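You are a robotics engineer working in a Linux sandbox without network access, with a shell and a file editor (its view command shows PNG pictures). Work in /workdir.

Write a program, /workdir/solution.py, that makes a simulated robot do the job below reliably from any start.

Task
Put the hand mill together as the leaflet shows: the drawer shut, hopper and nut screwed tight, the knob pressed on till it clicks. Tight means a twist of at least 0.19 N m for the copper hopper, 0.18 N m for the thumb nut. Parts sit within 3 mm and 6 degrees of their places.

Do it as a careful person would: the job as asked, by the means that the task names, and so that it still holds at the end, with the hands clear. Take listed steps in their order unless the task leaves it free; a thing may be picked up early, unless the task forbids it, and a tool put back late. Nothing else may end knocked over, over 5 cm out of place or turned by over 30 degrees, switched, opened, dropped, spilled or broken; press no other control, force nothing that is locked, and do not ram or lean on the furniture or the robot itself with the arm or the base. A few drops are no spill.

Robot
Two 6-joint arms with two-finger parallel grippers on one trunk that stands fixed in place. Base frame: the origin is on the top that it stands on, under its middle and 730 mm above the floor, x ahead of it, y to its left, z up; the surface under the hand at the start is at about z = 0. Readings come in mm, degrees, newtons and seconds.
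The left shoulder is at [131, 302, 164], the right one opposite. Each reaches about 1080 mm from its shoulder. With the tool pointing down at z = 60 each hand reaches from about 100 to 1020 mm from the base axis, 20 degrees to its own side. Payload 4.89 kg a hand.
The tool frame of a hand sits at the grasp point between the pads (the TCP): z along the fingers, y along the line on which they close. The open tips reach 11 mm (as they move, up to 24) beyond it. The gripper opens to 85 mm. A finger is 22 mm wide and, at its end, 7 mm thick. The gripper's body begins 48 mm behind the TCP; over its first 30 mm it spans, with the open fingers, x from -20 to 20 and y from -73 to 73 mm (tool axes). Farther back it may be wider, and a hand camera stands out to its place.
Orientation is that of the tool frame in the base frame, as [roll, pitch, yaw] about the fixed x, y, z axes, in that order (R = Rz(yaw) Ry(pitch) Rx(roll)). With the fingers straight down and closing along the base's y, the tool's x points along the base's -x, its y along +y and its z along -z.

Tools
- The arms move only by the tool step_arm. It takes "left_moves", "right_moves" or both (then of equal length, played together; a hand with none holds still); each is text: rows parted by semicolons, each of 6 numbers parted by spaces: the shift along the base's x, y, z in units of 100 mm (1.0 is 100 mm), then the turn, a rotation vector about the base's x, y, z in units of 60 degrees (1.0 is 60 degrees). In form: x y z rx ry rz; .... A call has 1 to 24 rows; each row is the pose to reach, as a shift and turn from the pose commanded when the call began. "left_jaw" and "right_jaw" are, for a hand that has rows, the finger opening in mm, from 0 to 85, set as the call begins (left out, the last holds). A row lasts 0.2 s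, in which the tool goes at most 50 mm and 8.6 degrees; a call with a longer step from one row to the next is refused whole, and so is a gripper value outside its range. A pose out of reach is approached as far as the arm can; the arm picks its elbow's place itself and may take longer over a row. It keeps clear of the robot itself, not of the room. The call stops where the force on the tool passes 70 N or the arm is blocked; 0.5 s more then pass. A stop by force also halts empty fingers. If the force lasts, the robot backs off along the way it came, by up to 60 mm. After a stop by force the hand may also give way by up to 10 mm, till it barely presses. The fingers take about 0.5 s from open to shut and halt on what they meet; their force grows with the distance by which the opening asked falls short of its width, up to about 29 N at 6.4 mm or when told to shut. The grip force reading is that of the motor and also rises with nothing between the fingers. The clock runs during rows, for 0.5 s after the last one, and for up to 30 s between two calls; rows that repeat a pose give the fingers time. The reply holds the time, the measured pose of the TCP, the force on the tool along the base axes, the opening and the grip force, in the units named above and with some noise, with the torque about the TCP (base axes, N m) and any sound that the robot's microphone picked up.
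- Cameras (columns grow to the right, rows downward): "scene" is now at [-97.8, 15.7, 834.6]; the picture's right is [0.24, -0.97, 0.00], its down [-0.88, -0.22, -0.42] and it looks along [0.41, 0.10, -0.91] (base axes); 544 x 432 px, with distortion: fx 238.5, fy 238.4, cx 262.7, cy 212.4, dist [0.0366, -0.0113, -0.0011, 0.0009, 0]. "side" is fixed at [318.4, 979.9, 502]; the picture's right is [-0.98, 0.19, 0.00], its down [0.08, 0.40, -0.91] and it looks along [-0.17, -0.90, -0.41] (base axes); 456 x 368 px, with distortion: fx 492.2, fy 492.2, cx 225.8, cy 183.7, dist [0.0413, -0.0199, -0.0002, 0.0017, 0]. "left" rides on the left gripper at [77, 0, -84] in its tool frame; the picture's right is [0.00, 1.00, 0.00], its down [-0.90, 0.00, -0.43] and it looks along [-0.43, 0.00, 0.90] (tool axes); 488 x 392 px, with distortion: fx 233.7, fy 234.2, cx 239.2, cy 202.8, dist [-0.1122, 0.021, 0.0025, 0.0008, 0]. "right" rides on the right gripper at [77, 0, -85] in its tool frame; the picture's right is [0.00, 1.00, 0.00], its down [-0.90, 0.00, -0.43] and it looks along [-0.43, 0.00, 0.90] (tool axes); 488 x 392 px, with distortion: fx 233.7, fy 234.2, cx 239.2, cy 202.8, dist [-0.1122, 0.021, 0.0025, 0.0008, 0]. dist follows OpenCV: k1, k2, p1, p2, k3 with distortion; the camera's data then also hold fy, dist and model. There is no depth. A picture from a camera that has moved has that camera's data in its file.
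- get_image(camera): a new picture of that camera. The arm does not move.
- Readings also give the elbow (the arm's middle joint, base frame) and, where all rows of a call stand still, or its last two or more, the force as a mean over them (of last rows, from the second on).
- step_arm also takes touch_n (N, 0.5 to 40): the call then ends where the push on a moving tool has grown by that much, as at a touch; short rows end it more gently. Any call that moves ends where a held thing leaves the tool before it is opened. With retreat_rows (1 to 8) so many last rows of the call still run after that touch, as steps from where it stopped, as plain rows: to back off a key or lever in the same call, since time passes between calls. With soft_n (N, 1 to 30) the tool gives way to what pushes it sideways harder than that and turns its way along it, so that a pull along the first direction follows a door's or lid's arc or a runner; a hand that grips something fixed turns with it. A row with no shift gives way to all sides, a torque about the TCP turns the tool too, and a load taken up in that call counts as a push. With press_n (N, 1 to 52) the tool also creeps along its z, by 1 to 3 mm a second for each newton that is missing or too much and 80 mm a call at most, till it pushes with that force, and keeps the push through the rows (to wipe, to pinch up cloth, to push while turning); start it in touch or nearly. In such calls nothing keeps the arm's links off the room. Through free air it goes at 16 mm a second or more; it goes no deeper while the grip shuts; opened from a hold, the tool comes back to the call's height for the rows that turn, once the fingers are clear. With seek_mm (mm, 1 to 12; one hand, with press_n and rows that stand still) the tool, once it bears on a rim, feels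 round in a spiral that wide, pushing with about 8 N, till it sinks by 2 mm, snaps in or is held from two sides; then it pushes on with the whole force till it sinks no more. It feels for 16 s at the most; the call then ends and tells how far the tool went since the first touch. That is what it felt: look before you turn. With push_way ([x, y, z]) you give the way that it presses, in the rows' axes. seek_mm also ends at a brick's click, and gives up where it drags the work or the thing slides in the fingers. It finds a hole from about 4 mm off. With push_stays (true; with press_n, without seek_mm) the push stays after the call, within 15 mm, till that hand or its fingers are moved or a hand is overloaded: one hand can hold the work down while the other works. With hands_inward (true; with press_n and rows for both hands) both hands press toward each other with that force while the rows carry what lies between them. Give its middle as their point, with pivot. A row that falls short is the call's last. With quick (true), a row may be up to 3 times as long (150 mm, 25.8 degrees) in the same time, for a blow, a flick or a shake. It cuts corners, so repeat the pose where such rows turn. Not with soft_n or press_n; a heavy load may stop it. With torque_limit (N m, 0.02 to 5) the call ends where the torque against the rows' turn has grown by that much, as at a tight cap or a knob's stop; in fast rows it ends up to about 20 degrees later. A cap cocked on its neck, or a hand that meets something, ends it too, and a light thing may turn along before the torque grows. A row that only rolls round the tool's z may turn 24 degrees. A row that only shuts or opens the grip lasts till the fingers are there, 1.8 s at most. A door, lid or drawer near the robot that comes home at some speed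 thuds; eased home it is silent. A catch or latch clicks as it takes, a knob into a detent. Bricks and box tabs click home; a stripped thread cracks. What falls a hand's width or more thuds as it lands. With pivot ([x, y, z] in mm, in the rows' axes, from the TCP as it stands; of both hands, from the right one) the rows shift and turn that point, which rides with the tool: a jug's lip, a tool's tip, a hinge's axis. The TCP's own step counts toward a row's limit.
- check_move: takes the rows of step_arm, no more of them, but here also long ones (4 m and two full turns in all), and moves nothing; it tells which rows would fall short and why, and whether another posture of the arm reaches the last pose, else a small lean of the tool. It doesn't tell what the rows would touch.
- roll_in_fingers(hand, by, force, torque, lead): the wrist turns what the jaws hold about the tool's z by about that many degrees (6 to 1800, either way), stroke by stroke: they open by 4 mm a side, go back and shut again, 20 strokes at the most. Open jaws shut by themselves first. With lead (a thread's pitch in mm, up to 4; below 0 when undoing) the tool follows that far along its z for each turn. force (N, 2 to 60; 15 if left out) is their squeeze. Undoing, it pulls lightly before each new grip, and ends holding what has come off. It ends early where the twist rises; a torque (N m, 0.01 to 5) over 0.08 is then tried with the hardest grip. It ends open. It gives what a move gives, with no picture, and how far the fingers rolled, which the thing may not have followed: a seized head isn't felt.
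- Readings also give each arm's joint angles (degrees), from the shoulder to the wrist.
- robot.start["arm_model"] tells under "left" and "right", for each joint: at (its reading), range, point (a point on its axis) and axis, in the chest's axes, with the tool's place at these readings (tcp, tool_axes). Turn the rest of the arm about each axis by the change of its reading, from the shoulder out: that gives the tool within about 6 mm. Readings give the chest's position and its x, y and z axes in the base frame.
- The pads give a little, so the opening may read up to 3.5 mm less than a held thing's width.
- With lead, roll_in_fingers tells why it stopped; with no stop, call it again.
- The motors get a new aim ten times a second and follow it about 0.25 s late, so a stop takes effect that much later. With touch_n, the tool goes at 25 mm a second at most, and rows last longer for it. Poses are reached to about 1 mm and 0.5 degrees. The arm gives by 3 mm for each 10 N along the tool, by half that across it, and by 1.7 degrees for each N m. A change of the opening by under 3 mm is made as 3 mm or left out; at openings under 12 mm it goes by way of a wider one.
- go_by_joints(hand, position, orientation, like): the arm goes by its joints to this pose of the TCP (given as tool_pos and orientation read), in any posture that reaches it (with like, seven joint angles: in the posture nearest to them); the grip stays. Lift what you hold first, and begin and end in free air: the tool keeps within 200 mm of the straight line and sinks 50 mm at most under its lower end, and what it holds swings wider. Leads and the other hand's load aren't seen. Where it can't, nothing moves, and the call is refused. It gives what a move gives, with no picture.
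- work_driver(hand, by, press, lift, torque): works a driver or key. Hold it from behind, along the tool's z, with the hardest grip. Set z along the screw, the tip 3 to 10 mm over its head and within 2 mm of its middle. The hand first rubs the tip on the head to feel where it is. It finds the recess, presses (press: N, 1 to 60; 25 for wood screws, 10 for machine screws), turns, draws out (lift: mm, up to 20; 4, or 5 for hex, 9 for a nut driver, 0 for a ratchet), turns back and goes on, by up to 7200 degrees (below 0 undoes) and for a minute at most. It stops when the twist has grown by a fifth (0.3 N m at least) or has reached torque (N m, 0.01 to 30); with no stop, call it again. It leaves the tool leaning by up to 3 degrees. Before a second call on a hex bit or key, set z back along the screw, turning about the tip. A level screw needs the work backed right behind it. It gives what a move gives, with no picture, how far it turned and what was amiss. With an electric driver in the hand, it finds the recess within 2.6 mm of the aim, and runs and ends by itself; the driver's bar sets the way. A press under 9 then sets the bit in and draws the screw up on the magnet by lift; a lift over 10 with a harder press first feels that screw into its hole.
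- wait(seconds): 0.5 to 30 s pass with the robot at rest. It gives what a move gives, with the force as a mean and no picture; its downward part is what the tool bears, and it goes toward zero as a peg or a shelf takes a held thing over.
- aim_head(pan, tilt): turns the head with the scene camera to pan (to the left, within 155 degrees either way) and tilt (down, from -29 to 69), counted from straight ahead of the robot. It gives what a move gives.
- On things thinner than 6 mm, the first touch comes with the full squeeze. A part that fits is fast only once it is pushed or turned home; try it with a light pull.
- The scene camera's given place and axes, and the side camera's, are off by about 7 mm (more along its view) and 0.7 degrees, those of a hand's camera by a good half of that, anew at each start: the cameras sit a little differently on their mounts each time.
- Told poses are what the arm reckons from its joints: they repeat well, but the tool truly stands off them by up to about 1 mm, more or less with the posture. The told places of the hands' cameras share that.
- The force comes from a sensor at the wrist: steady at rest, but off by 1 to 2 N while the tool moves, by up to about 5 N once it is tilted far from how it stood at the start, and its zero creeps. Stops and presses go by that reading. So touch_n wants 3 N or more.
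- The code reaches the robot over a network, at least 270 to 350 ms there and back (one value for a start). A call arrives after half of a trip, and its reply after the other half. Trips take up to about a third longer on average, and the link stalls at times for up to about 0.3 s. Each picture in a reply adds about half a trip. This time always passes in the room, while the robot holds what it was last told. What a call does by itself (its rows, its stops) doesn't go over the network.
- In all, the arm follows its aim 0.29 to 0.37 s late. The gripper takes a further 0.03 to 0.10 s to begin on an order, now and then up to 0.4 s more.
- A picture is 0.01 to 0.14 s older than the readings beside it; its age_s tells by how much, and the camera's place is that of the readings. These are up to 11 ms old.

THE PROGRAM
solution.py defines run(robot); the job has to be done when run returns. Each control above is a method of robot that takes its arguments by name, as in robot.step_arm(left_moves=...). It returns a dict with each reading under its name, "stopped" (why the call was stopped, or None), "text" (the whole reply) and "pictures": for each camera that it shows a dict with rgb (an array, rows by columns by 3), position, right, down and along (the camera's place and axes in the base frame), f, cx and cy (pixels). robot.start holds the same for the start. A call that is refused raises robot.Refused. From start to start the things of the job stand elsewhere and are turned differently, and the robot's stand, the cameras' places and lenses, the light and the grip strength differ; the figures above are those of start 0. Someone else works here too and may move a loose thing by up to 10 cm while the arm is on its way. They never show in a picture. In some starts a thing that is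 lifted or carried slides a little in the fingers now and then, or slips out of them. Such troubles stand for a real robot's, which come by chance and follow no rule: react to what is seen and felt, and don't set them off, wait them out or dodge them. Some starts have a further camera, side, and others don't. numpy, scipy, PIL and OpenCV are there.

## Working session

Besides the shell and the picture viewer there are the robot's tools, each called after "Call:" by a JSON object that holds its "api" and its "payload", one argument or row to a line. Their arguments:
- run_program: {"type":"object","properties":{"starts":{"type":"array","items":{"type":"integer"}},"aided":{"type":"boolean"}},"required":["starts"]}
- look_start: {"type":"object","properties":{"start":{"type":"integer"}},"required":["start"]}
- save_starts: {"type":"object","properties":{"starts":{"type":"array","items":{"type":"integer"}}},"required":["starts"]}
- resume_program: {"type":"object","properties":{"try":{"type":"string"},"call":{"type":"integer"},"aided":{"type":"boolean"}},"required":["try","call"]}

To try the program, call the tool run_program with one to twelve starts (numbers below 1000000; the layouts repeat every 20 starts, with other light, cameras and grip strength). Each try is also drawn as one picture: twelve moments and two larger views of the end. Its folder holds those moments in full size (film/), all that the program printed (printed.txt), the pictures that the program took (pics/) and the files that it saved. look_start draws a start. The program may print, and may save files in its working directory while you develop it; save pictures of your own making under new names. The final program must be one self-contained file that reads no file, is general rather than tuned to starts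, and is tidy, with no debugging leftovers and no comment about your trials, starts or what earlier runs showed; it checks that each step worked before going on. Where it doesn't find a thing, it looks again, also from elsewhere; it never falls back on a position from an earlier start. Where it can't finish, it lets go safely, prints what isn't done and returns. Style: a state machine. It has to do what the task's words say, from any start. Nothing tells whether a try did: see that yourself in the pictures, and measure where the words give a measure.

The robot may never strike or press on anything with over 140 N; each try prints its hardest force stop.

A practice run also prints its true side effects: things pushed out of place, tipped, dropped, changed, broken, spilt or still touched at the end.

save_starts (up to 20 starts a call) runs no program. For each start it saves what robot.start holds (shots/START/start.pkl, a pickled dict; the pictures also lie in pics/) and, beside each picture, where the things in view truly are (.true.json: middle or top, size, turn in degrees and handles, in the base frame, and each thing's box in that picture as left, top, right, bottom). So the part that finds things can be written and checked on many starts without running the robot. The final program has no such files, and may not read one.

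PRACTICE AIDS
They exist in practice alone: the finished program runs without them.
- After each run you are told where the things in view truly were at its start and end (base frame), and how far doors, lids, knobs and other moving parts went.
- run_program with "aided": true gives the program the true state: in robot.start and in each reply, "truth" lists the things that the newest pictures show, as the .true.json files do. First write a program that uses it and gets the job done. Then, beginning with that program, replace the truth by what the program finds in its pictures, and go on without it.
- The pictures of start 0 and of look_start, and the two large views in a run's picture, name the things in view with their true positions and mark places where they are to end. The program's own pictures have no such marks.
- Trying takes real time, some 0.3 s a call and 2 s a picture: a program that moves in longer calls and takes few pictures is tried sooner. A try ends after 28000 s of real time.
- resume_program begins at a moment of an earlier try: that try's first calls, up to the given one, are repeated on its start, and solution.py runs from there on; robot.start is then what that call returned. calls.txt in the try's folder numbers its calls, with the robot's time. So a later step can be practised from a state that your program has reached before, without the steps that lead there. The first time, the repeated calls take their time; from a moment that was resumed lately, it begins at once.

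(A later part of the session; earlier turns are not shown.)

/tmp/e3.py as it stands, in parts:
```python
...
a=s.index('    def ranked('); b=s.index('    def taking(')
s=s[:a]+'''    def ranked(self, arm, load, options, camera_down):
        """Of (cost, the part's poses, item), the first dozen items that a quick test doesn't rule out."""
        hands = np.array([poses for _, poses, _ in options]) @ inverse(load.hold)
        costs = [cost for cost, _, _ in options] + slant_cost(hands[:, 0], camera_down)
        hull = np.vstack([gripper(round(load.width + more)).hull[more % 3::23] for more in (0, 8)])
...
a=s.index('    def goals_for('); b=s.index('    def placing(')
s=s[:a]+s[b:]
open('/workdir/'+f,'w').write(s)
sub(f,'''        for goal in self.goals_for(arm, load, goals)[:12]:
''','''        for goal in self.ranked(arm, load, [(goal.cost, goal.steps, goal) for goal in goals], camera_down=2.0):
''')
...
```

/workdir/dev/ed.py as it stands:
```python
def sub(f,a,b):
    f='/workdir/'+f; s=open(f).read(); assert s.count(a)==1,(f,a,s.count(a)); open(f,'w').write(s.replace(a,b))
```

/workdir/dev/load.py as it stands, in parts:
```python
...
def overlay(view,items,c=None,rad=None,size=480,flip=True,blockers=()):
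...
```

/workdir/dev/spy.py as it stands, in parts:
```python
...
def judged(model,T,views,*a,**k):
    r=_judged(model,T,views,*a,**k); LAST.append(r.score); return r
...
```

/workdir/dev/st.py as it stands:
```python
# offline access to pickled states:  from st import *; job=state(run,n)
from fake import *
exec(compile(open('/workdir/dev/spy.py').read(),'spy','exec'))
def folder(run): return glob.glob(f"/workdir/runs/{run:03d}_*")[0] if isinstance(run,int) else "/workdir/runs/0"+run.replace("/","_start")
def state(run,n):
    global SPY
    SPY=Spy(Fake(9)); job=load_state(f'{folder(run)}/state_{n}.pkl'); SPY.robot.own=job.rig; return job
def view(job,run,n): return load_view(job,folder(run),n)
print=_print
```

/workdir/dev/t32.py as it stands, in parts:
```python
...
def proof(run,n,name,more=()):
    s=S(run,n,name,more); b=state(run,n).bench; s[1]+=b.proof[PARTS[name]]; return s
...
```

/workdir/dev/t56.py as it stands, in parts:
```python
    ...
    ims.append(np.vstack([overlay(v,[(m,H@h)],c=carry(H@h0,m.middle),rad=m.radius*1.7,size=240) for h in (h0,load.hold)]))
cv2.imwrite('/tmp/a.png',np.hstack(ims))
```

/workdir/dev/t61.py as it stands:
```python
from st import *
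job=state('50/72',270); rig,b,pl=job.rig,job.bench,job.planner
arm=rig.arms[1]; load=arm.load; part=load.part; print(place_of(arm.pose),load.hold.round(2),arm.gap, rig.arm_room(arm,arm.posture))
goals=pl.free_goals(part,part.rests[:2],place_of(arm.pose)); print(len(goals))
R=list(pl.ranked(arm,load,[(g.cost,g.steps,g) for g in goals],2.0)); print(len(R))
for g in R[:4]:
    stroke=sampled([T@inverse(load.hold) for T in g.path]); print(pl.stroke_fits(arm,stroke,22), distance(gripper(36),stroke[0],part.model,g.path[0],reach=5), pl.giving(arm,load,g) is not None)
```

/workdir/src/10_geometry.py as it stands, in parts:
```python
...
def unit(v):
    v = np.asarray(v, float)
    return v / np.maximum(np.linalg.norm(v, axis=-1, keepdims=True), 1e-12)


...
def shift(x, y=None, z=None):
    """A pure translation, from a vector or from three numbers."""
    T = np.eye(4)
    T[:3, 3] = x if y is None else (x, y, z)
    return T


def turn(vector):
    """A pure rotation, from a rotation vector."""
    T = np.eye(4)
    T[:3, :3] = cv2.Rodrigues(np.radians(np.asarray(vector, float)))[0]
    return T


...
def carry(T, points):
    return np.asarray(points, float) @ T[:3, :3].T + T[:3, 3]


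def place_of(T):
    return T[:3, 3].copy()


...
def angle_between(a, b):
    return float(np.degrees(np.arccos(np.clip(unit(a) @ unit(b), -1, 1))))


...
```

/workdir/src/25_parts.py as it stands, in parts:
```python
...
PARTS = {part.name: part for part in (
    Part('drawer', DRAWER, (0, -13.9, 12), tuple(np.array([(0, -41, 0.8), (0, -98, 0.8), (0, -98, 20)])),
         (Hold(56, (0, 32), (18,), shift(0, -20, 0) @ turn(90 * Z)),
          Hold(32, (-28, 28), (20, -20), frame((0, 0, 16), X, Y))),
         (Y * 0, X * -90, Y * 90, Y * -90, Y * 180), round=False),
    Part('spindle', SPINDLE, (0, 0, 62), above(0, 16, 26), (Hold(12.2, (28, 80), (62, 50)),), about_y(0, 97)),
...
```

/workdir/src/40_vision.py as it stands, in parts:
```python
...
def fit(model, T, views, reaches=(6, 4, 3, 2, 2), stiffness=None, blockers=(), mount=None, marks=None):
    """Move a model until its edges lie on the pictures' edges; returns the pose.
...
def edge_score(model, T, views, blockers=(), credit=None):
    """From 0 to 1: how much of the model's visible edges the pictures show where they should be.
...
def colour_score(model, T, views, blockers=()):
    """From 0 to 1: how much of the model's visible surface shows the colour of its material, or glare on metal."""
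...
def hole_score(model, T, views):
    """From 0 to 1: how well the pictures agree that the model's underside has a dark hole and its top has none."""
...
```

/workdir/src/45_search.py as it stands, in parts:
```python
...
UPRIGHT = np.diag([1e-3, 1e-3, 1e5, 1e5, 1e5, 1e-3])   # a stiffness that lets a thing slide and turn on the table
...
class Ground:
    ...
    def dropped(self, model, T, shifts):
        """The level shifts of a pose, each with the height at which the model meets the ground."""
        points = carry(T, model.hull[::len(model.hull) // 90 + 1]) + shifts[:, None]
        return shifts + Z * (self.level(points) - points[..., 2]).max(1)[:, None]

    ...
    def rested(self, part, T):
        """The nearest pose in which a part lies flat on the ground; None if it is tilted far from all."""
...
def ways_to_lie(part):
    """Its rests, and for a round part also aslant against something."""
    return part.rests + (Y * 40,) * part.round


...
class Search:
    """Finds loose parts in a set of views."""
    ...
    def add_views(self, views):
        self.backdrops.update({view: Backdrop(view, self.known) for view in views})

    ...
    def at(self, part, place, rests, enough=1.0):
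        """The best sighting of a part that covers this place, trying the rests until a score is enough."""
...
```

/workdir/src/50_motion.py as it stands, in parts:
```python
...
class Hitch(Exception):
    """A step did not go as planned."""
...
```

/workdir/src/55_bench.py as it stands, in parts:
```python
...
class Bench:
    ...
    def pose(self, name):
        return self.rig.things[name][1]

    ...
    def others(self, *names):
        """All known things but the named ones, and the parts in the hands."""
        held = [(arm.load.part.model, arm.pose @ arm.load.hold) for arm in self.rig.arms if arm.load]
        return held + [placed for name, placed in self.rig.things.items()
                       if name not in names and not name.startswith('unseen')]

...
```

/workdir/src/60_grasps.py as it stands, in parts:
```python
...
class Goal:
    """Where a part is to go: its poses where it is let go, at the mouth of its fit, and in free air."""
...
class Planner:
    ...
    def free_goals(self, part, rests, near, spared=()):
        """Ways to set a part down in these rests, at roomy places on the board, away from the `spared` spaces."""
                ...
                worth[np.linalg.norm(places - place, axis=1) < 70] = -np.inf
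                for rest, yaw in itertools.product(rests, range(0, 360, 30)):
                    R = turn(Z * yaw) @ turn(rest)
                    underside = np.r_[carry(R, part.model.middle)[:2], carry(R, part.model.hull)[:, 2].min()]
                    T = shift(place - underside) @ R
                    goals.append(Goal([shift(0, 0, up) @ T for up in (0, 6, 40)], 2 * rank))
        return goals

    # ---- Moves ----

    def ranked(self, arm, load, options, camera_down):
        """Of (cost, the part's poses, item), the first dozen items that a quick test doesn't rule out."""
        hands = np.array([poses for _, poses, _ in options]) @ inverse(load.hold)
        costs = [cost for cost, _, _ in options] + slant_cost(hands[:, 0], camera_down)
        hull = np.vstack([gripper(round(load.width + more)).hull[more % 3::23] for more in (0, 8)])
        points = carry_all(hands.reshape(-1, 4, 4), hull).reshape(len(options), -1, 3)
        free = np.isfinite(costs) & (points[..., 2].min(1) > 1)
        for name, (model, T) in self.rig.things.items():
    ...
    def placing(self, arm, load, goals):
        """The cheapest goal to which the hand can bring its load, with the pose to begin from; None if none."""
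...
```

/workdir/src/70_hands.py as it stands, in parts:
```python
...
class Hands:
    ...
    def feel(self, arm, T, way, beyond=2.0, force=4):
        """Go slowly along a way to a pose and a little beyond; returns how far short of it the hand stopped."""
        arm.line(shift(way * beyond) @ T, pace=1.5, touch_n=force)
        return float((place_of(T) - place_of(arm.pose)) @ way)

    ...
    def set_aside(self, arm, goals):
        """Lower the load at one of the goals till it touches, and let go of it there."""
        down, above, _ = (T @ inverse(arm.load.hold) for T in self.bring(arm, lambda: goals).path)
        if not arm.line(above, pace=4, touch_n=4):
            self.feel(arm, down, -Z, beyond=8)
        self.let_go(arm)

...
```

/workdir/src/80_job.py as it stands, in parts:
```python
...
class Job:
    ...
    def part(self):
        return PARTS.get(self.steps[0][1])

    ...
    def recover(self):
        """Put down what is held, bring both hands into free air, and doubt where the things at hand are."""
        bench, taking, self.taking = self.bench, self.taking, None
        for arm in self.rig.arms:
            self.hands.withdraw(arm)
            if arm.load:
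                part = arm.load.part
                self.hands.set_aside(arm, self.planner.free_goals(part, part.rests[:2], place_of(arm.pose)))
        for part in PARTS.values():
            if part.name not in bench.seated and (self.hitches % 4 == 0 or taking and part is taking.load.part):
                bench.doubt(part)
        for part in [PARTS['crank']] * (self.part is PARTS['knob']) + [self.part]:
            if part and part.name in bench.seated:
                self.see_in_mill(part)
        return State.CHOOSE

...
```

```bash
cd /workdir; for s in 54 61 85 75 60; do echo == $s; grep -B7 -A2 "^Hitch" runs/050_start$s/log.txt | grep -v "jaw': 0.0.*: None" | sed 's/stopped in row \([0-9]*\) ([a-z]* hand): the force on the tool changed by as[a-z ]*/touch r\1/' | cut -c1-170; done
```

```text
== 54
    #44 note spindle [43.7, -67.7, 9.4] err [-0.3, -0.7, -0.6] tilt 97/97 sc 
    #52 note spindle [43.6, -67.1, 9.6] err [-0.4, -0.1, -0.4] tilt 97/97 sc 0.27 0.75 0.74
Done: find everything
[TAKE drawer] #52 t 154 cpu 42
    plan ('drawer', 'left', 'lean', 0, 'open', 78, '')
    #55 refit drawer True err [-0.1, -0.6, -0.6] tilt 0/0 yaw 0.3 sc 0.82
      #57 step_arm left {'touch_n': 6} at [214.0, 132.1, 57.5] F [0.3, -0.9, 2.0]: touch r11| 
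Hitch: the left hand met something: touch r11; the commanded pose now lies on the row's line, as far along as the tool got
[RECOVER drawer] #57 t 172 cpu 43
[FIND drawer] #58 t 174 cpu 43
== 61
    #67 take True gap 56.0
[SET drawer] #67 t 184 cpu 41
    #73 load drawer moved [0.3, 1.0] err [0.4, 0.4, 4.4] tilt 1/5 yaw -0.1 sc 0.55 0.47 0.41
    #73 mill left True [365.8, -50.5] -90.6 err [0.8, -0.3, -0.3] tilt 0/0 yaw -0.6 sc 0.52
    bring spin 0.0 lean 0 gap 56.0
      #77 step_arm left {'touch_n': 6} at [233.4, -49.5, 54.2] F [-0.2, -0.1, -0.3]: touch r4| 
Hitch: the left hand met something: touch r4; the commanded pose now lies on the row's line, as far along as the tool got
[RECOVER drawer] #79 t 202 cpu 42
    #86 load drawer moved [5.2, 3.8] err [0.3, -0.9, -0.3] tilt 4/4 yaw 0.4 sc 0.79 0.79 0.79
--
    plan ('collar', 'right', 'lean', 52, 'open', 53.8, '')
    #274 note collar [340.9, -365.2, 13.9] err [-0.1, -0.2, -0.1] tilt 40/39 sc 0.74 0.75 0.75
[TAKE collar] #274 t 639 cpu 58
    plan ('collar', 'right', 'lean', 50, 'open', 53.8, '')
    #277 refit collar True err [-0.1, -0.3, -0.2] tilt 40/39 sc 0.77
      #284 step_arm right {} at [340.9, -380.1, 85.2] F [1.6, 0.7, -2.9]: stopped in row 6 (right hand): the held thing left the tool; the comma | stopped in row 6 (right
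Hitch: the collar slipped out of the fingers
[RECOVER collar] #285 t 662 cpu 58
[FIND collar] #285 t 662 cpu 58
== 85
    #262 note hopper [264.9, -50.8, 111.8] seated off 2.1 err [-0.1, -0.8, 1.8] tilt 0/0 sc 0.54 0.53 0.54
Done: screw the hopper tight
    #262 note hopper [265.0, -50.8, 109.7] seated off 0.0
[TAKE lid] #262 t 680 cpu 82
    plan ('lid', 'right', 'lean', 0, 'open', 79.6, '')
    #264 refit lid True err [0.4, -0.1, -0.2] tilt 0/0 sc 0.84
      #266 step_arm right {'touch_n': 6} at [322.7, -263.4, 42.9] F [0.3, -0.5, 1.0]: touch r12| 
Hitch: the right hand met something: touch r12; the commanded pose now lies on the row's line, as far along as the tool got
[RECOVER lid] #266 t 688 cpu 83
[FIND lid] #267 t 690 cpu 83
--
[TAKE nut] #367 t 858 cpu 90
    plan ('nut', 'left', 'lean', 60, 'open', 48, 'aside')
    #370 refit nut True err [0.2, 0.6, -0.8] tilt 180/180 sc 0.35
    #377 take True gap 25.9
[SET nut] #377 t 880 cpu 92
      #379 step_arm left {} at [183.9, 150.4, 90.3] F [0.1, 1.9, 1.1]: stopped in row 7 (left hand): the held thing left the tool; the comman | stopped in row 7 (left han
Hitch: the nut slipped out of the fingers
[RECOVER nut] #380 t 889 cpu 92
[FIND nut] #380 t 889 cpu 92
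--
    #453 note nut [265.0, -49.4, 187.3] seated off 6.6 err [0.0, 0.6, 0.3] tilt 0/0 sc 0.37 0.37 0.39
Done: put the nut in
[TIGHTEN nut] #453 t 1049 cpu 102
    #455 mill left True [264.0, -50.9] -90.1 err [-1.0, -0.9, -0.2] tilt 0/0 yaw -0.1 sc 0.64
    #455 note crank [286.4, -19.1, 171.4] seated off 2.3 err [-0.6, -1.1, 0.4] tilt 7/7 yaw -0.1 sc 0.25 0.31 0.31
    #463 mill right True [264.9, -51.1] -90.0 err [-0.1, -1.0, -0.2] tilt 0/0 yaw -0.0 sc 0.67
    #463 NOT in mill nut sc 0.20 0.20 0.20
Hitch: the nut is not to be seen in the mill
[RECOVER nut] #466 t 1073 cpu 104
    #467 mill left True [264.5, -49.9] -90.3 err [-0.5, 0.1, -0.2] tilt 0/0 yaw -0.3 sc 0.63
== 75
[CHECK knob] #433 t 1143 cpu 82
    #434 mill right True [210.1, 50.1] 104.7 err [0.6, -0.0, -0.2] tilt 0/0 yaw -0.3 sc 0.81
    #434 note knob [190.5, 125.4, 189.0] seated off 0.9 err [0.5, 0.4, -1.0] tilt 0/0 sc 0.74 0.74 0.74
Done: put the knob in
[PRESS knob] #434 t 1143 cpu 82
    #437 mill left True [208.8, 51.3] 104.7 err [-0.7, 1.1, -0.2] tilt 0/0 yaw -0.3 sc 0.70
    #437 NOT in mill knob sc 0.13 0.13 0.14
Hitch: the knob is not to be seen in the mill
[RECOVER knob] #437 t 1151 cpu 82
    #438 mill left True [208.7, 51.2] 104.7 err [-0.8, 1.0, -0.2] tilt 0/0 yaw -0.3 sc 0.71
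== 60
[TAKE spindle] #88 t 225 cpu 42
    plan ('spindle', 'left', 'lean', 30, 'open', 34.2, '')
    #90 refit spindle True err [0.2, -0.0, -0.0] tilt 0/0 sc 0.44
    #97 take True gap 12.8
[SET spindle] #97 t 242 cpu 44
      #98 step_arm left {} at [312.3, 204.5, 192.7] F [0.1, -0.1, 0.9]: stopped in row 8 (left hand): the held thing left the tool; the comman | heard: thud / stopped in 
Hitch: the spindle slipped out of the fingers
[RECOVER spindle] #99 t 246 cpu 44
[FIND spindle] #99 t 246 cpu 44
--
[TAKE ring] #139 t 324 cpu 51
    plan ('ring', 'left', 'lean', 9, 'open', 67, '')
    #142 refit ring True err [0.4, -0.2, -0.0] tilt 27/27 sc 0.85
    #149 take True gap 44.9
[SET ring] #149 t 348 cpu 54
      #150 step_arm left {} at [314.7, 354.1, 172.6] F [0.6, 0.1, 0.0]: stopped in row 5 (left hand): the held thing left the tool; the comman | stopped in row 5 (left ha
Hitch: the ring slipped out of the fingers
[RECOVER ring] #151 t 352 cpu 54
[FIND ring] #151 t 352 cpu 54
--
[TAKE crank] #322 t 761 cpu 77
    plan ('crank', 'left', 'lean', 0, 'open', 44, '')
    #325 refit crank True err [0.1, -0.3, -0.5] tilt 0/0 yaw 0.3 sc 0.67
    #332 take True gap 21.9
[SET crank] #332 t 788 cpu 78
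      #333 step_arm left {} at [340.8, 183.5, 204.0] F [0.1, 0.1, 0.3]: stopped in row 14 (left hand): the held thing left the tool; the comma | heard: thud / stopped in 
Hitch: the crank slipped out of the fingers
[RECOVER crank] #334 t 794 cpu 78
[FIND crank] #334 t 794 cpu 78
--
    #549 feel short 16.2
      #554 step_arm right {'touch_n': 4} at [310.9, 30.7, 226.9] F [-0.5, 0.9, 0.4]: touch r7| 
    #554 feel short 14.1
      #559 step_arm right {'touch_n': 4} at [312.5, 29.6, 218.3] F [-0.5, 1.1, -1.2]: touch r11| 
    #559 feel short 5.5
      #564 step_arm right {'touch_n': 4} at [313.8, 31.7, 219.1] F [0.0, -0.4, 2.1]: touch r5| 
    #564 feel short 6.3
Hitch: the knob does not go in
[RECOVER knob] #567 t 1389 cpu 107
    #574 load knob moved [5.2, 19.5] err [2.8, 0.8, 0.3] tilt 20/3 sc 0.81 0.72 0.81
```

```bash
cd /workdir/dev; export OMP_NUM_THREADS=1 OPENBLAS_NUM_THREADS=1; cat > t62.py <<'EOF'
from st import *
import st, load as L
job=state('50/66',52); b=job.bench; part=PARTS['nut']; views=b.proof[part]; T=b.pose('nut'); m=part.model
print(len(views),[v.key[1] for v in views],place_of(T),carry(T,m.hull)[:,2].min())
close=Search(b.ground,b.others('nut')); close.add_views(views)
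Tt=shift(518,-221.5,17)@turn(Y*180); Tt=fit(m,Tt,views,(3,2,2),UPRIGHT)
for S in (T,Tt): print(carry(S,m.middle),close.judged(part,S,views).score,edge_score(m,S,views),colour_score(m,S,views),hole_score(m,S,views))
cv2.imwrite('/tmp/a.png',np.vstack([np.hstack([overlay(v,[(m,S)] if S is not None else [],c=carry(Tt,m.middle),rad=30,size=330) for v in views]) for S in (None,T,Tt)]))
_s=Search.settled
def settled(s,part,T,views):
    r=_s(s,part,T,views); print('   in tilt %.0f low %.1f'%(angle_between(T[:3,2],Z),carry(T,m.hull)[:,2].min()),'-> %.2f tilt %.0f'%(r.score,angle_between(r.pose[:3,2],Z))); return r
Search.settled=settled
close.at(part,np.array([516.8,-221,13.8]),ways_to_lie(part))
EOF
python3 t62.py
```

```text
3 [48, 50, 52] [ 515.38 -223.36    7.85] 0.0
[ 519.2  -220.23   14.33] 0.4679933459013516 0.6469372218902482 0.5583879631320632 0.875
[ 517.37 -221.38    8.85] 0.46824847825049026 0.6761367356271824 0.5460600291413795 0.95
   in tilt 11 low 2.4 -> 0.30 tilt 0
   in tilt 87 low -1.8 -> 0.25 tilt 90
   in tilt 86 low -0.9 -> 0.30 tilt 90
   in tilt 170 low -0.8 -> 0.40 tilt 170
   in tilt 43 low -1.4 -> 0.38 tilt 43
   in tilt 38 low -0.7 -> 0.41 tilt 38
```

View /tmp/a.png

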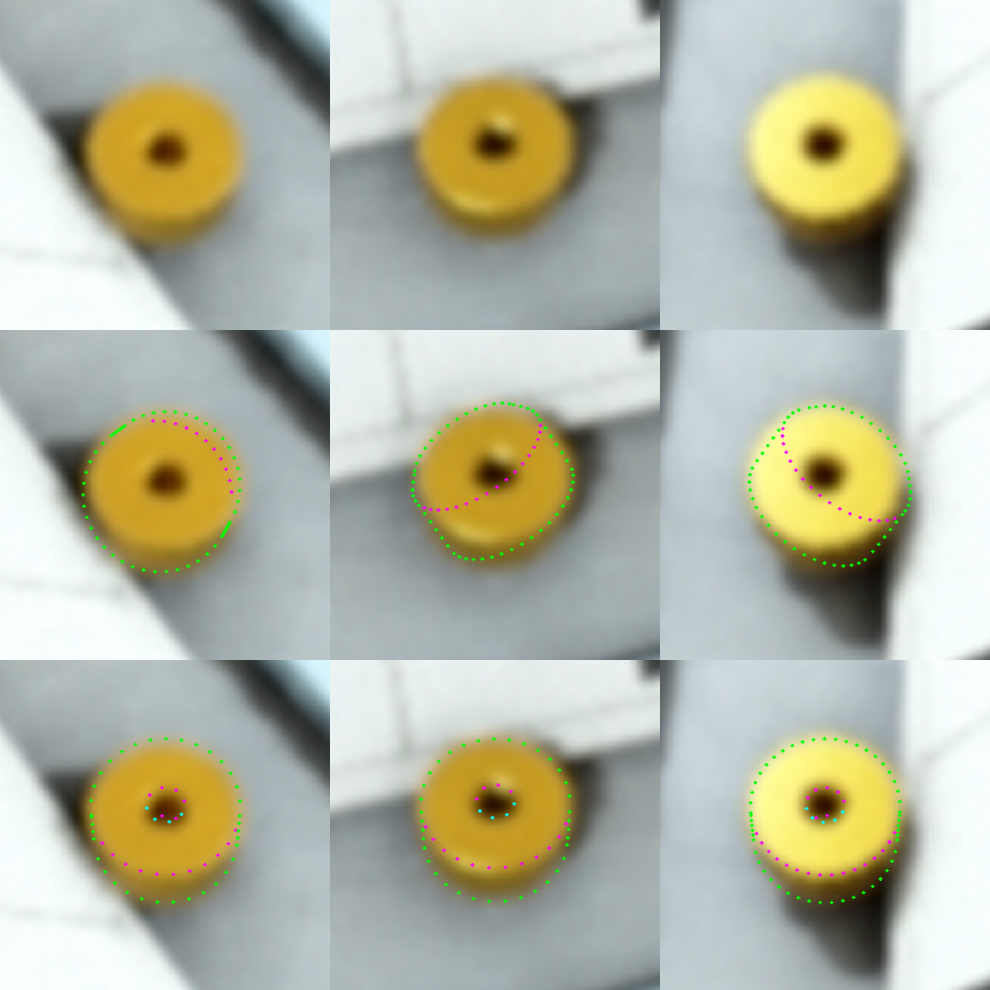

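```bash
cd /workdir/dev; export OMP_NUM_THREADS=1 OPENBLAS_NUM_THREADS=1; cat >> t62.py <<'EOF'
F=b.ground.rested(part,Tt); print('rested',carry(F,m.middle))
EOF
python3 t62.py | tail -1; cat > /tmp/e.py <<'EOF'
from ed import sub
sub('src/45_search.py','''        """The level shifts of a pose, each with the height at which the model meets the ground."""
        points = carry(T, model.hull[::len(model.hull) // 90 + 1]) + shifts[:, None]
''','''        """The level shifts of a pose, each with the height at which the model, but for its rim, meets the ground."""
        points = carry(T, model.hull[::len(model.hull) // 90 + 1])
        points = points + unit((carry(T, model.middle) - points) * (1, 1, 0)) * self.STEP + shifts[:, None]
''')
sub('src/80_job.py','''            if arm.load:
                part = arm.load.part
                self.hands.set_aside(arm, self.planner.free_goals(part, part.rests[:2], place_of(arm.pose)))
''','''            if arm.load:
                self.hands.set_aside(arm, self.planner.any_goals(arm))
''')
sub('src/60_grasps.py','''    # ---- Moves ----
''','''    def any_goals(self, arm):
        """Ways to get a load out of the hand; if the fingers would meet the board first, they end a little over it."""
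        part = arm.load.part
        goals = self.free_goals(part, part.rests[:2], place_of(arm.pose))
        for hover in (0, 4, 10, 18):
            raised = [Goal([shift(0, 0, hover) @ T for T in goal.path], goal.cost) for goal in goals]
            if raised and self.placing(arm, arm.load, raised):
                return raised
        raise Hitch(f'there is no place to put the {part.name} down')

    # ---- Moves ----
''')
sub('src/70_hands.py','self.feel(arm, down, -Z, beyond=8)','self.feel(arm, down, -Z, beyond=20)')
EOF
python3 - < /tmp/e.py; python3 t62.py | tail -8; cat >> t61.py <<'EOF'
g=pl.any_goals(arm); print(g[0].path[0][2,3])
EOF
python3 t61.py | tail -1; grep -n "def unit" -A4 ../src/10_geometry.py; cat mix.py; cat dry.py
```

```text
rested [ 517.37 -221.38   13.29]
[ 517.37 -221.38    8.85] 0.46824847825049026 0.6761367356271824 0.5460600291413795 0.95
   in tilt 10 low 2.4 -> 0.29 tilt 10
   in tilt 87 low -1.8 -> 0.27 tilt 90
   in tilt 114 low -2.1 -> 0.24 tilt 114
   in tilt 170 low -0.8 -> 0.46 tilt 180
   in tilt 43 low -1.4 -> 0.38 tilt 43
   in tilt 38 low -0.7 -> 0.41 tilt 38
rested [ 517.37 -221.38    8.15]
16.049902382266666
28:def unit(v):
29-    v = np.asarray(v, float)
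30-    return v / np.maximum(np.linalg.norm(v, axis=-1, keepdims=True), 1e-12)
31-
32-
# planner dry run on scenes mixed from the layouts
from dry import *
REAL=dict(SC)
def mixed(seed):
    rng=np.random.default_rng(seed); keys=list(REAL); A=REAL[keys[rng.integers(len(keys))]]; C=REAL[keys[rng.integers(len(keys))]]
    d=dict(board=A['board'],leaflets=A['leaflets'],stand=A['board']@inverse(C['board'])@C['stand'])
    placed=[(STAND,d['stand']),(POLE,np.eye(4)),(FOOT,shift(60,420,0)),(FOOT,shift(60,-420,0))]+[(EASEL,T) for T in A['leaflets']]
    for n in rng.permutation(list(PARTS)):
        p=PARTS[n]
        for _ in range(500):
            B=REAL[keys[rng.integers(len(keys))]]; T=A['board']@inverse(B['board'])@B[n]
            if rng.random()<.5: T=turn_about(place_of(A['board']),Z*180)@T
            loc=carry(inverse(A['board']),carry(T,p.model.middle))
            if not(abs(loc[0])<90 and abs(loc[1])<270): T=shift(0,rng.uniform(-40,40)*(abs(loc[1])<230),0)@T
            if abs(loc[0])<90 and abs(loc[1])<270: T=turn_about(carry(T,p.model.middle),Z*rng.uniform(0,360))@T
            if all(distance(p.model,T,*o,reach=12)>6 for o in placed): break
        else: return mixed(seed+1000)
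        d[n]=T; placed.append((p.model,T))
    return d
if __name__=='__main__':
    for a in sys.argv[1:]:
        if a.startswith('start'): dry(a)
        else: SC['mix'+a]=mixed(int(a)); dry('mix'+a)
from fake import *
SC={}
for f in sorted(glob.glob('/workdir/dev/scenes*.pkl')): SC.update(pickle.load(open(f,'rb')))
def scene(s):
    job=Job(Fake(9)); rig,b=job.rig,job.bench; d=SC[s]
    for a in rig.arms: put(a,a.home)
    rig.things.update(board=(BOARD,d['board']),stand=(STAND,d['stand']))
    for k,T in enumerate(d['leaflets']): rig.things[f'leaflet {k}']=(EASEL,T)
    x,y,_=place_of(d['board']); rig.bounds[:,1],rig.bounds[1,0]=(y-640,y+690),x+365
    b.map_ground()
    for n,p in PARTS.items(): b.note(p,d[n])
    return job
def lean(T): return round(angle_between(T[:3,2],-Z)*(1 if T[2,0]>0 else -1))
def dry(s):
    job=scene(s); rig,b,pl,h=job.rig,job.bench,job.planner,job.hands; row=[]
    def begin(plan,gap,*parts):
        st=plan(None); row.append('[%s]'%(st and st.arm.name[0])); raise Hitch('x')
    h.begin=begin
    def attempt(f,*a):
        try: f(*a)
        except Hitch: pass
    for n,p in PARTS.items():
        t0=time.time(); fav=pl.direction_to_hold() if n=='crank' else None
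        if n=='crank': row.append('dir %s'%(fav and round(wrapped(fav+bearing(b.pose('stand')[:3,0])))))
        for k in range(5):
            tk=pl.next_move(p,fav)
            while tk is None and rig.leeway<16: rig.leeway+=4; row.append('LEEWAY'); tk=pl.next_move(p,fav)
            if tk is None: row.append(n+' FAILED'); b.note(p,b.seat(p),seated=True); break
            q=tk.load.part; b.forget(q)
            goal,clear=pl.placing(tk.arm,tk.load,tk.aside or pl.seat_goals(q,fav))
            b.note(q,goal.path[0] if tk.aside else b.seat(q,goal.spin),seated=not tk.aside)
            row.append('%s%s %s %d>%d'%(q.name[:3],'(aside)' if tk.aside else '',tk.arm.name[0],lean(tk.pose),lean(goal.path[0]@inverse(tk.load.hold))))
            if not tk.aside: break
        rig.leeway=0
        if n=='drawer': b.note(p,b.entry(p)[0],seated=True); attempt(h.push_drawer,8); b.note(p,b.seat(p),seated=True)
        if n=='hopper': attempt(h.screw,p,16,2,.26)
        if n=='nut':
            attempt(h.tighten_nut,.25); attempt(h.turn_crank,0); b.note(PARTS['crank'],b.seat(PARTS['crank']),seated=True)
        if n=='knob': attempt(h.press_knob)
        if time.time()-t0>6: row[-1]+=' t%.0f'%(time.time()-t0)
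    print(s,'|'.join(row),flush=True)
if __name__=='__main__':
    t0=time.time(); print({n:[len(grips(p,h)) for h in p.holds] for n,p in PARTS.items()},'t%.0f'%(time.time()-t0))
    for s in sys.argv[1:] or SC: dry(s)
```

```bash
cd /workdir; ls; wc -l src/*; ls runs | tail -30
```

```text
dev
go
pics
runs
shots
solution.py
src
start0
tt.py
   106 src/10_geometry.py
     7 src/15_stuff.py
   201 src/20_shapes.py
    89 src/25_parts.py
   161 src/30_robot.py
   252 src/40_vision.py
   276 src/45_search.py
   280 src/50_motion.py
   334 src/55_bench.py
   405 src/60_grasps.py
   325 src/70_hands.py
   247 src/80_job.py
  2683 total
047_start34
047_start36
047_start37
047_start38
047_start39
048_start53
048_start54
048_start55
048_start57
048_start60
048_start61
048_start62
048_start66
048_start67
048_start68
048_start72
049_start55
049_start60
050_start53
050_start54
050_start57
050_start60
050_start61
050_start62
050_start66
050_start67
050_start68
050_start72
050_start75
050_start85
```

```bash
cd /workdir; cat src/10_geometry.py src/25_parts.py
```

```text
"""Puts the hand mill together as its leaflet shows.

The hands' cameras find the stand and the parts by laying models of them over the pictures. A planner
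picks for each part a hand and a grip that serve both where it lies and at its seat; if there is none,
the part, or what is in its way, is first set down elsewhere. Fits are felt, and each step is checked
by sight, twist or sound. The state machine that leads through the job is at the end of the file.
"""

import contextlib
import copy
import enum
import functools
import itertools
from dataclasses import dataclass, field

import cv2
import numpy as np
from scipy import ndimage
from scipy.spatial.transform import Rotation

# ======================================================================================
# Geometry. Lengths are in mm, angles in degrees, poses are 4 x 4 matrices.
# ======================================================================================

X, Y, Z = np.eye(3)


def unit(v):
    v = np.asarray(v, float)
    return v / np.maximum(np.linalg.norm(v, axis=-1, keepdims=True), 1e-12)


def norm(v):
    return float(np.linalg.norm(v))


def shift(x, y=None, z=None):
    """A pure translation, from a vector or from three numbers."""
    T = np.eye(4)
    T[:3, 3] = x if y is None else (x, y, z)
    return T


def turn(vector):
    """A pure rotation, from a rotation vector."""
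    T = np.eye(4)
    T[:3, :3] = cv2.Rodrigues(np.radians(np.asarray(vector, float)))[0]
    return T


def turn_about(point, vector):
    return shift(point) @ turn(vector) @ shift(-np.asarray(point, float))


def turn_vector(T):
    return np.degrees(Rotation.from_matrix(T[:3, :3]).as_rotvec())


def frame(origin, z, x):
    """The pose with this z axis whose x axis lies nearest to x."""
    z = unit(z)
    y = np.cross(z, x)
    y = unit(y if norm(y) > 1e-6 else np.cross(z, np.roll(z, 1) + 0.1))
    T = shift(origin)
    T[:3, :3] = np.column_stack([np.cross(y, z), y, z])
    return T


def inverse(T):
    return np.linalg.inv(T)


def carry(T, points):
    return np.asarray(points, float) @ T[:3, :3].T + T[:3, 3]


def place_of(T):
    return T[:3, 3].copy()


def heading(degrees):
    return np.array([np.cos(np.radians(degrees)), np.sin(np.radians(degrees)), 0.0])


def bearing(v):
    return float(np.degrees(np.arctan2(v[1], v[0])))


def angle_between(a, b):
    return float(np.degrees(np.arccos(np.clip(unit(a) @ unit(b), -1, 1))))


def wrapped(angle, period=360.0):
    return (angle + period / 2) % period - period / 2


def blend(A, B, share):
    """The pose that lies this share of the way from A to B."""
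    T = turn(turn_vector(B @ inverse(A)) * share) @ A
    T[:3, 3] = A[:3, 3] + (B[:3, 3] - A[:3, 3]) * share
    return T


def apart(A, B, point=np.zeros(3)):
    """How far two poses of a thing differ: at one of its points, and in angle."""
    return norm(carry(A, point) - carry(B, point)), norm(turn_vector(A @ inverse(B)))
# ======================================================================================
# The things on the table. A part's frame has its origin under its axis, and z up as in the mill.
# ======================================================================================

BOARD_TOP = 12.0
BOARD = Model(Box(BLUE, (-130, 130), (-310, 310), (0, BOARD_TOP)))
LEAFLET = Model(Box(PAPER, (0, 2), (-210, 210), (0, 297), shift(0, 0, 6) @ turn(30 * Y)))   # origin: under its foot
EASEL = Model(Box(PAPER, (0, 120), (-210, 210), (-8, 299), shift(0, 0, 6) @ turn(30 * Y)))   # with what props it up

SOCKET = np.array([66.0, -30.0, 12.0])
STAND = Model(Box(BLACK, (-79, 79), (-99, 69), (0, 12)), Box(WALNUT, (-49.4, 49.4), (-49.6, 51.3), (46.3, 61.7)),
              Box(WALNUT, (-47.7, -29.3), (-49.8, 49.8), (12, 46.3)),
              Box(WALNUT, (29.3, 47.7), (-49.8, 49.8), (12, 46.3)),
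              Box(WALNUT, (-29.3, 29.3), (45, 49.8), (12, 46.3)),
              tube(BLACK, 16.5, 31.8, 61.7, 68), tube(BRASS, 23, 26, 68, 75.5),
              tube(BLACK, 7.75, 11.4, 0, 21, shift(SOCKET)))
DRAWER = Model(Box(BEECH, (-27.9, -25), (-36, 53.9), (0, 32)), Box(BEECH, (25, 27.9), (-36, 53.9), (0, 32)),
               Box(BEECH, (-25, 25), (51.2, 53.9), (0, 32)), Box(BEECH, (-25, 25), (-36, 51.2), (0, 3)),
               Box(BEECH, (-30.6, 30.6), (-41.6, -36), (0, 34.7)),
               Lathe(BRASS, [(0, 0), (4, 0), (4, 5.7), (8.2, 5.7), (8.2, 19), (0, 19)],
                     shift(0, -41.6, 19) @ turn(90 * X)))
SPINDLE = Model(Lathe(STEEL, [(0, 0), (15.8, 0), (15.8, 5), (6.1, 26.5), (6.1, 80.5), (4.1, 80.5), (4.1, 98),
                              (2.9, 98), (2.9, 110), (0, 110)]))
RING = Model(tube(CERAMIC, 16.9, 22.45, 0, 23.4))
HOPPER = Model(tube(COPPER, 26.4, 28.85, 0, 59.4))
LID = Model(Lathe(WALNUT, [(6.5, 0), (25.8, 0), (25.8, 6), (28.6, 6), (28.6, 17.7), (6.5, 17.7)]))
COLLAR = Model(tube(BRASS, 5.2, 15.7, 0, 9.8))
CRANK_PIN = np.array([78.0, 0.0, 9.0])
CRANK = Model(Box(RED, (-10.9, 10.9), (-10.9, 10.9), (0, 9)), Box(BLACK, (-3.6, 3.6), (-3.6, 3.6), (-0.05, 9.05)),
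              Box(RED, (10.9, 86.6), (-6.9, 6.9), (1, 8.5)), rod(STEEL, 2.6, -0.5, 12, shift(CRANK_PIN)))
NUT = Model(Lathe(BRASS, [(0, 11), (3.3, 11), (3.3, 0), (12.9, 0), (12.9, 11.8), (10.9, 14.4), (6, 16.3), (0, 17)]))
KNOB = Model(Lathe(BEECH, [(0, 13), (3.3, 13), (3.3, 0), (10.8, 0), (10.8, 13), (13.6, 16.7), (14, 26.7), (7, 31.2),
                           (0, 32)]))
BRUSH = Model(rod(BEECH, 6.8, 0, 49.7), rod(STEEL, 6.9, 49.7, 57.8),
              Lathe(BRISTLE, [(0, 57.8), (6.85, 57.8), (9.1, 74.8), (0, 74.8)]))


@dataclass(frozen=True, eq=False)
class Hold:
    """A line on which the pads can meet a part. In the frame `at` it runs along z, and the pads close along y."""
    width: float
    span: tuple      # where the line begins and ends
    heights: tuple   # the points on it to take the part by, best first
    at: np.ndarray = field(default_factory=lambda: np.eye(4))


@dataclass(frozen=True, eq=False)
class Part:
    name: str
    model: Model
    seat: tuple          # where it belongs, in the stand's frame
    entry: tuple         # from the seat to where it is let go, to the mouth of its fit, and to free air
    holds: tuple         # the first is for setting it in; the others only serve to shift it
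    rests: tuple         # the turns in which it can lie on a flat top: upright, a quarter turn from that, others
    round: bool = True
    blind: bool = False  # only a blind hole tells its underside from its top

    @property
    def width(self):
        return self.holds[0].width


def about_y(*angles):
    return tuple(Y * angle for angle in angles)


def above(*heights):
    return tuple(Z * height for height in heights)


# In the order of the leaflet.
PARTS = {part.name: part for part in (
    Part('drawer', DRAWER, (0, -13.9, 12), tuple(np.array([(0, -41, 0.8), (0, -98, 0.8), (0, -98, 20)])),
         (Hold(56, (0, 32), (18,), shift(0, -20, 0) @ turn(90 * Z)),
          Hold(32, (-28, 28), (20, -20), frame((0, 0, 16), X, Y))),
         (Y * 0, X * -90, Y * 90, Y * -90, Y * 180), round=False),
    Part('spindle', SPINDLE, (0, 0, 62), above(0, 16, 26), (Hold(12.2, (28, 80), (62, 50)),), about_y(0, 97)),
    Part('ring', RING, (0, 0, 68), above(0, 11, 114), (Hold(45, (0, 24), (18, 13)),), about_y(0, 90)),
    Part('hopper', HOPPER, (0, 0, 68), above(6, 11, 114), (Hold(58, (0, 60), (52, 40)),), about_y(0, 90)),
    Part('lid', LID, (0, 0, 122), above(0, 52, 62), (Hold(57.6, (6, 17.8), (13,)),), about_y(0, 90, 180)),
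    Part('collar', COLLAR, (0, 0, 142), above(0, 32, 42), (Hold(31.8, (0, 9.5), (5.5,)),), about_y(0, 90)),
    Part('crank', CRANK, (0, 0, 151.5), above(0, 23, 33),
         (Hold(22, (0, 9), (5.5,)), Hold(13.8, (1, 8.5), (5.5,), shift(33, 0, 0)),
          Hold(5.2, (1.5, 12), (6,), shift(CRANK_PIN) @ turn(90 * Z)),
          Hold(9, (-11, 11), (3, -3), frame((0, 0, 4.5), Y, X))),
         (Y * 0, Y * -90, X * 90, X * -90, Y * 187.7), round=False),
    Part('nut', NUT, (0, 0, 160.5), above(6, 14, 30), (Hold(26, (0, 13), (7,)),), about_y(0, 90, 180), blind=True),
    Part('knob', KNOB, (CRANK_PIN[0], 0, 160.5), above(0, 15, 32), (Hold(28, (17, 27), (22,)),), about_y(0, 81, 180)),
    Part('brush', BRUSH, tuple(SOCKET), above(0, 24, 34), (Hold(13.8, (0, 57), (44, 36)),), about_y(0, 88)))}
```

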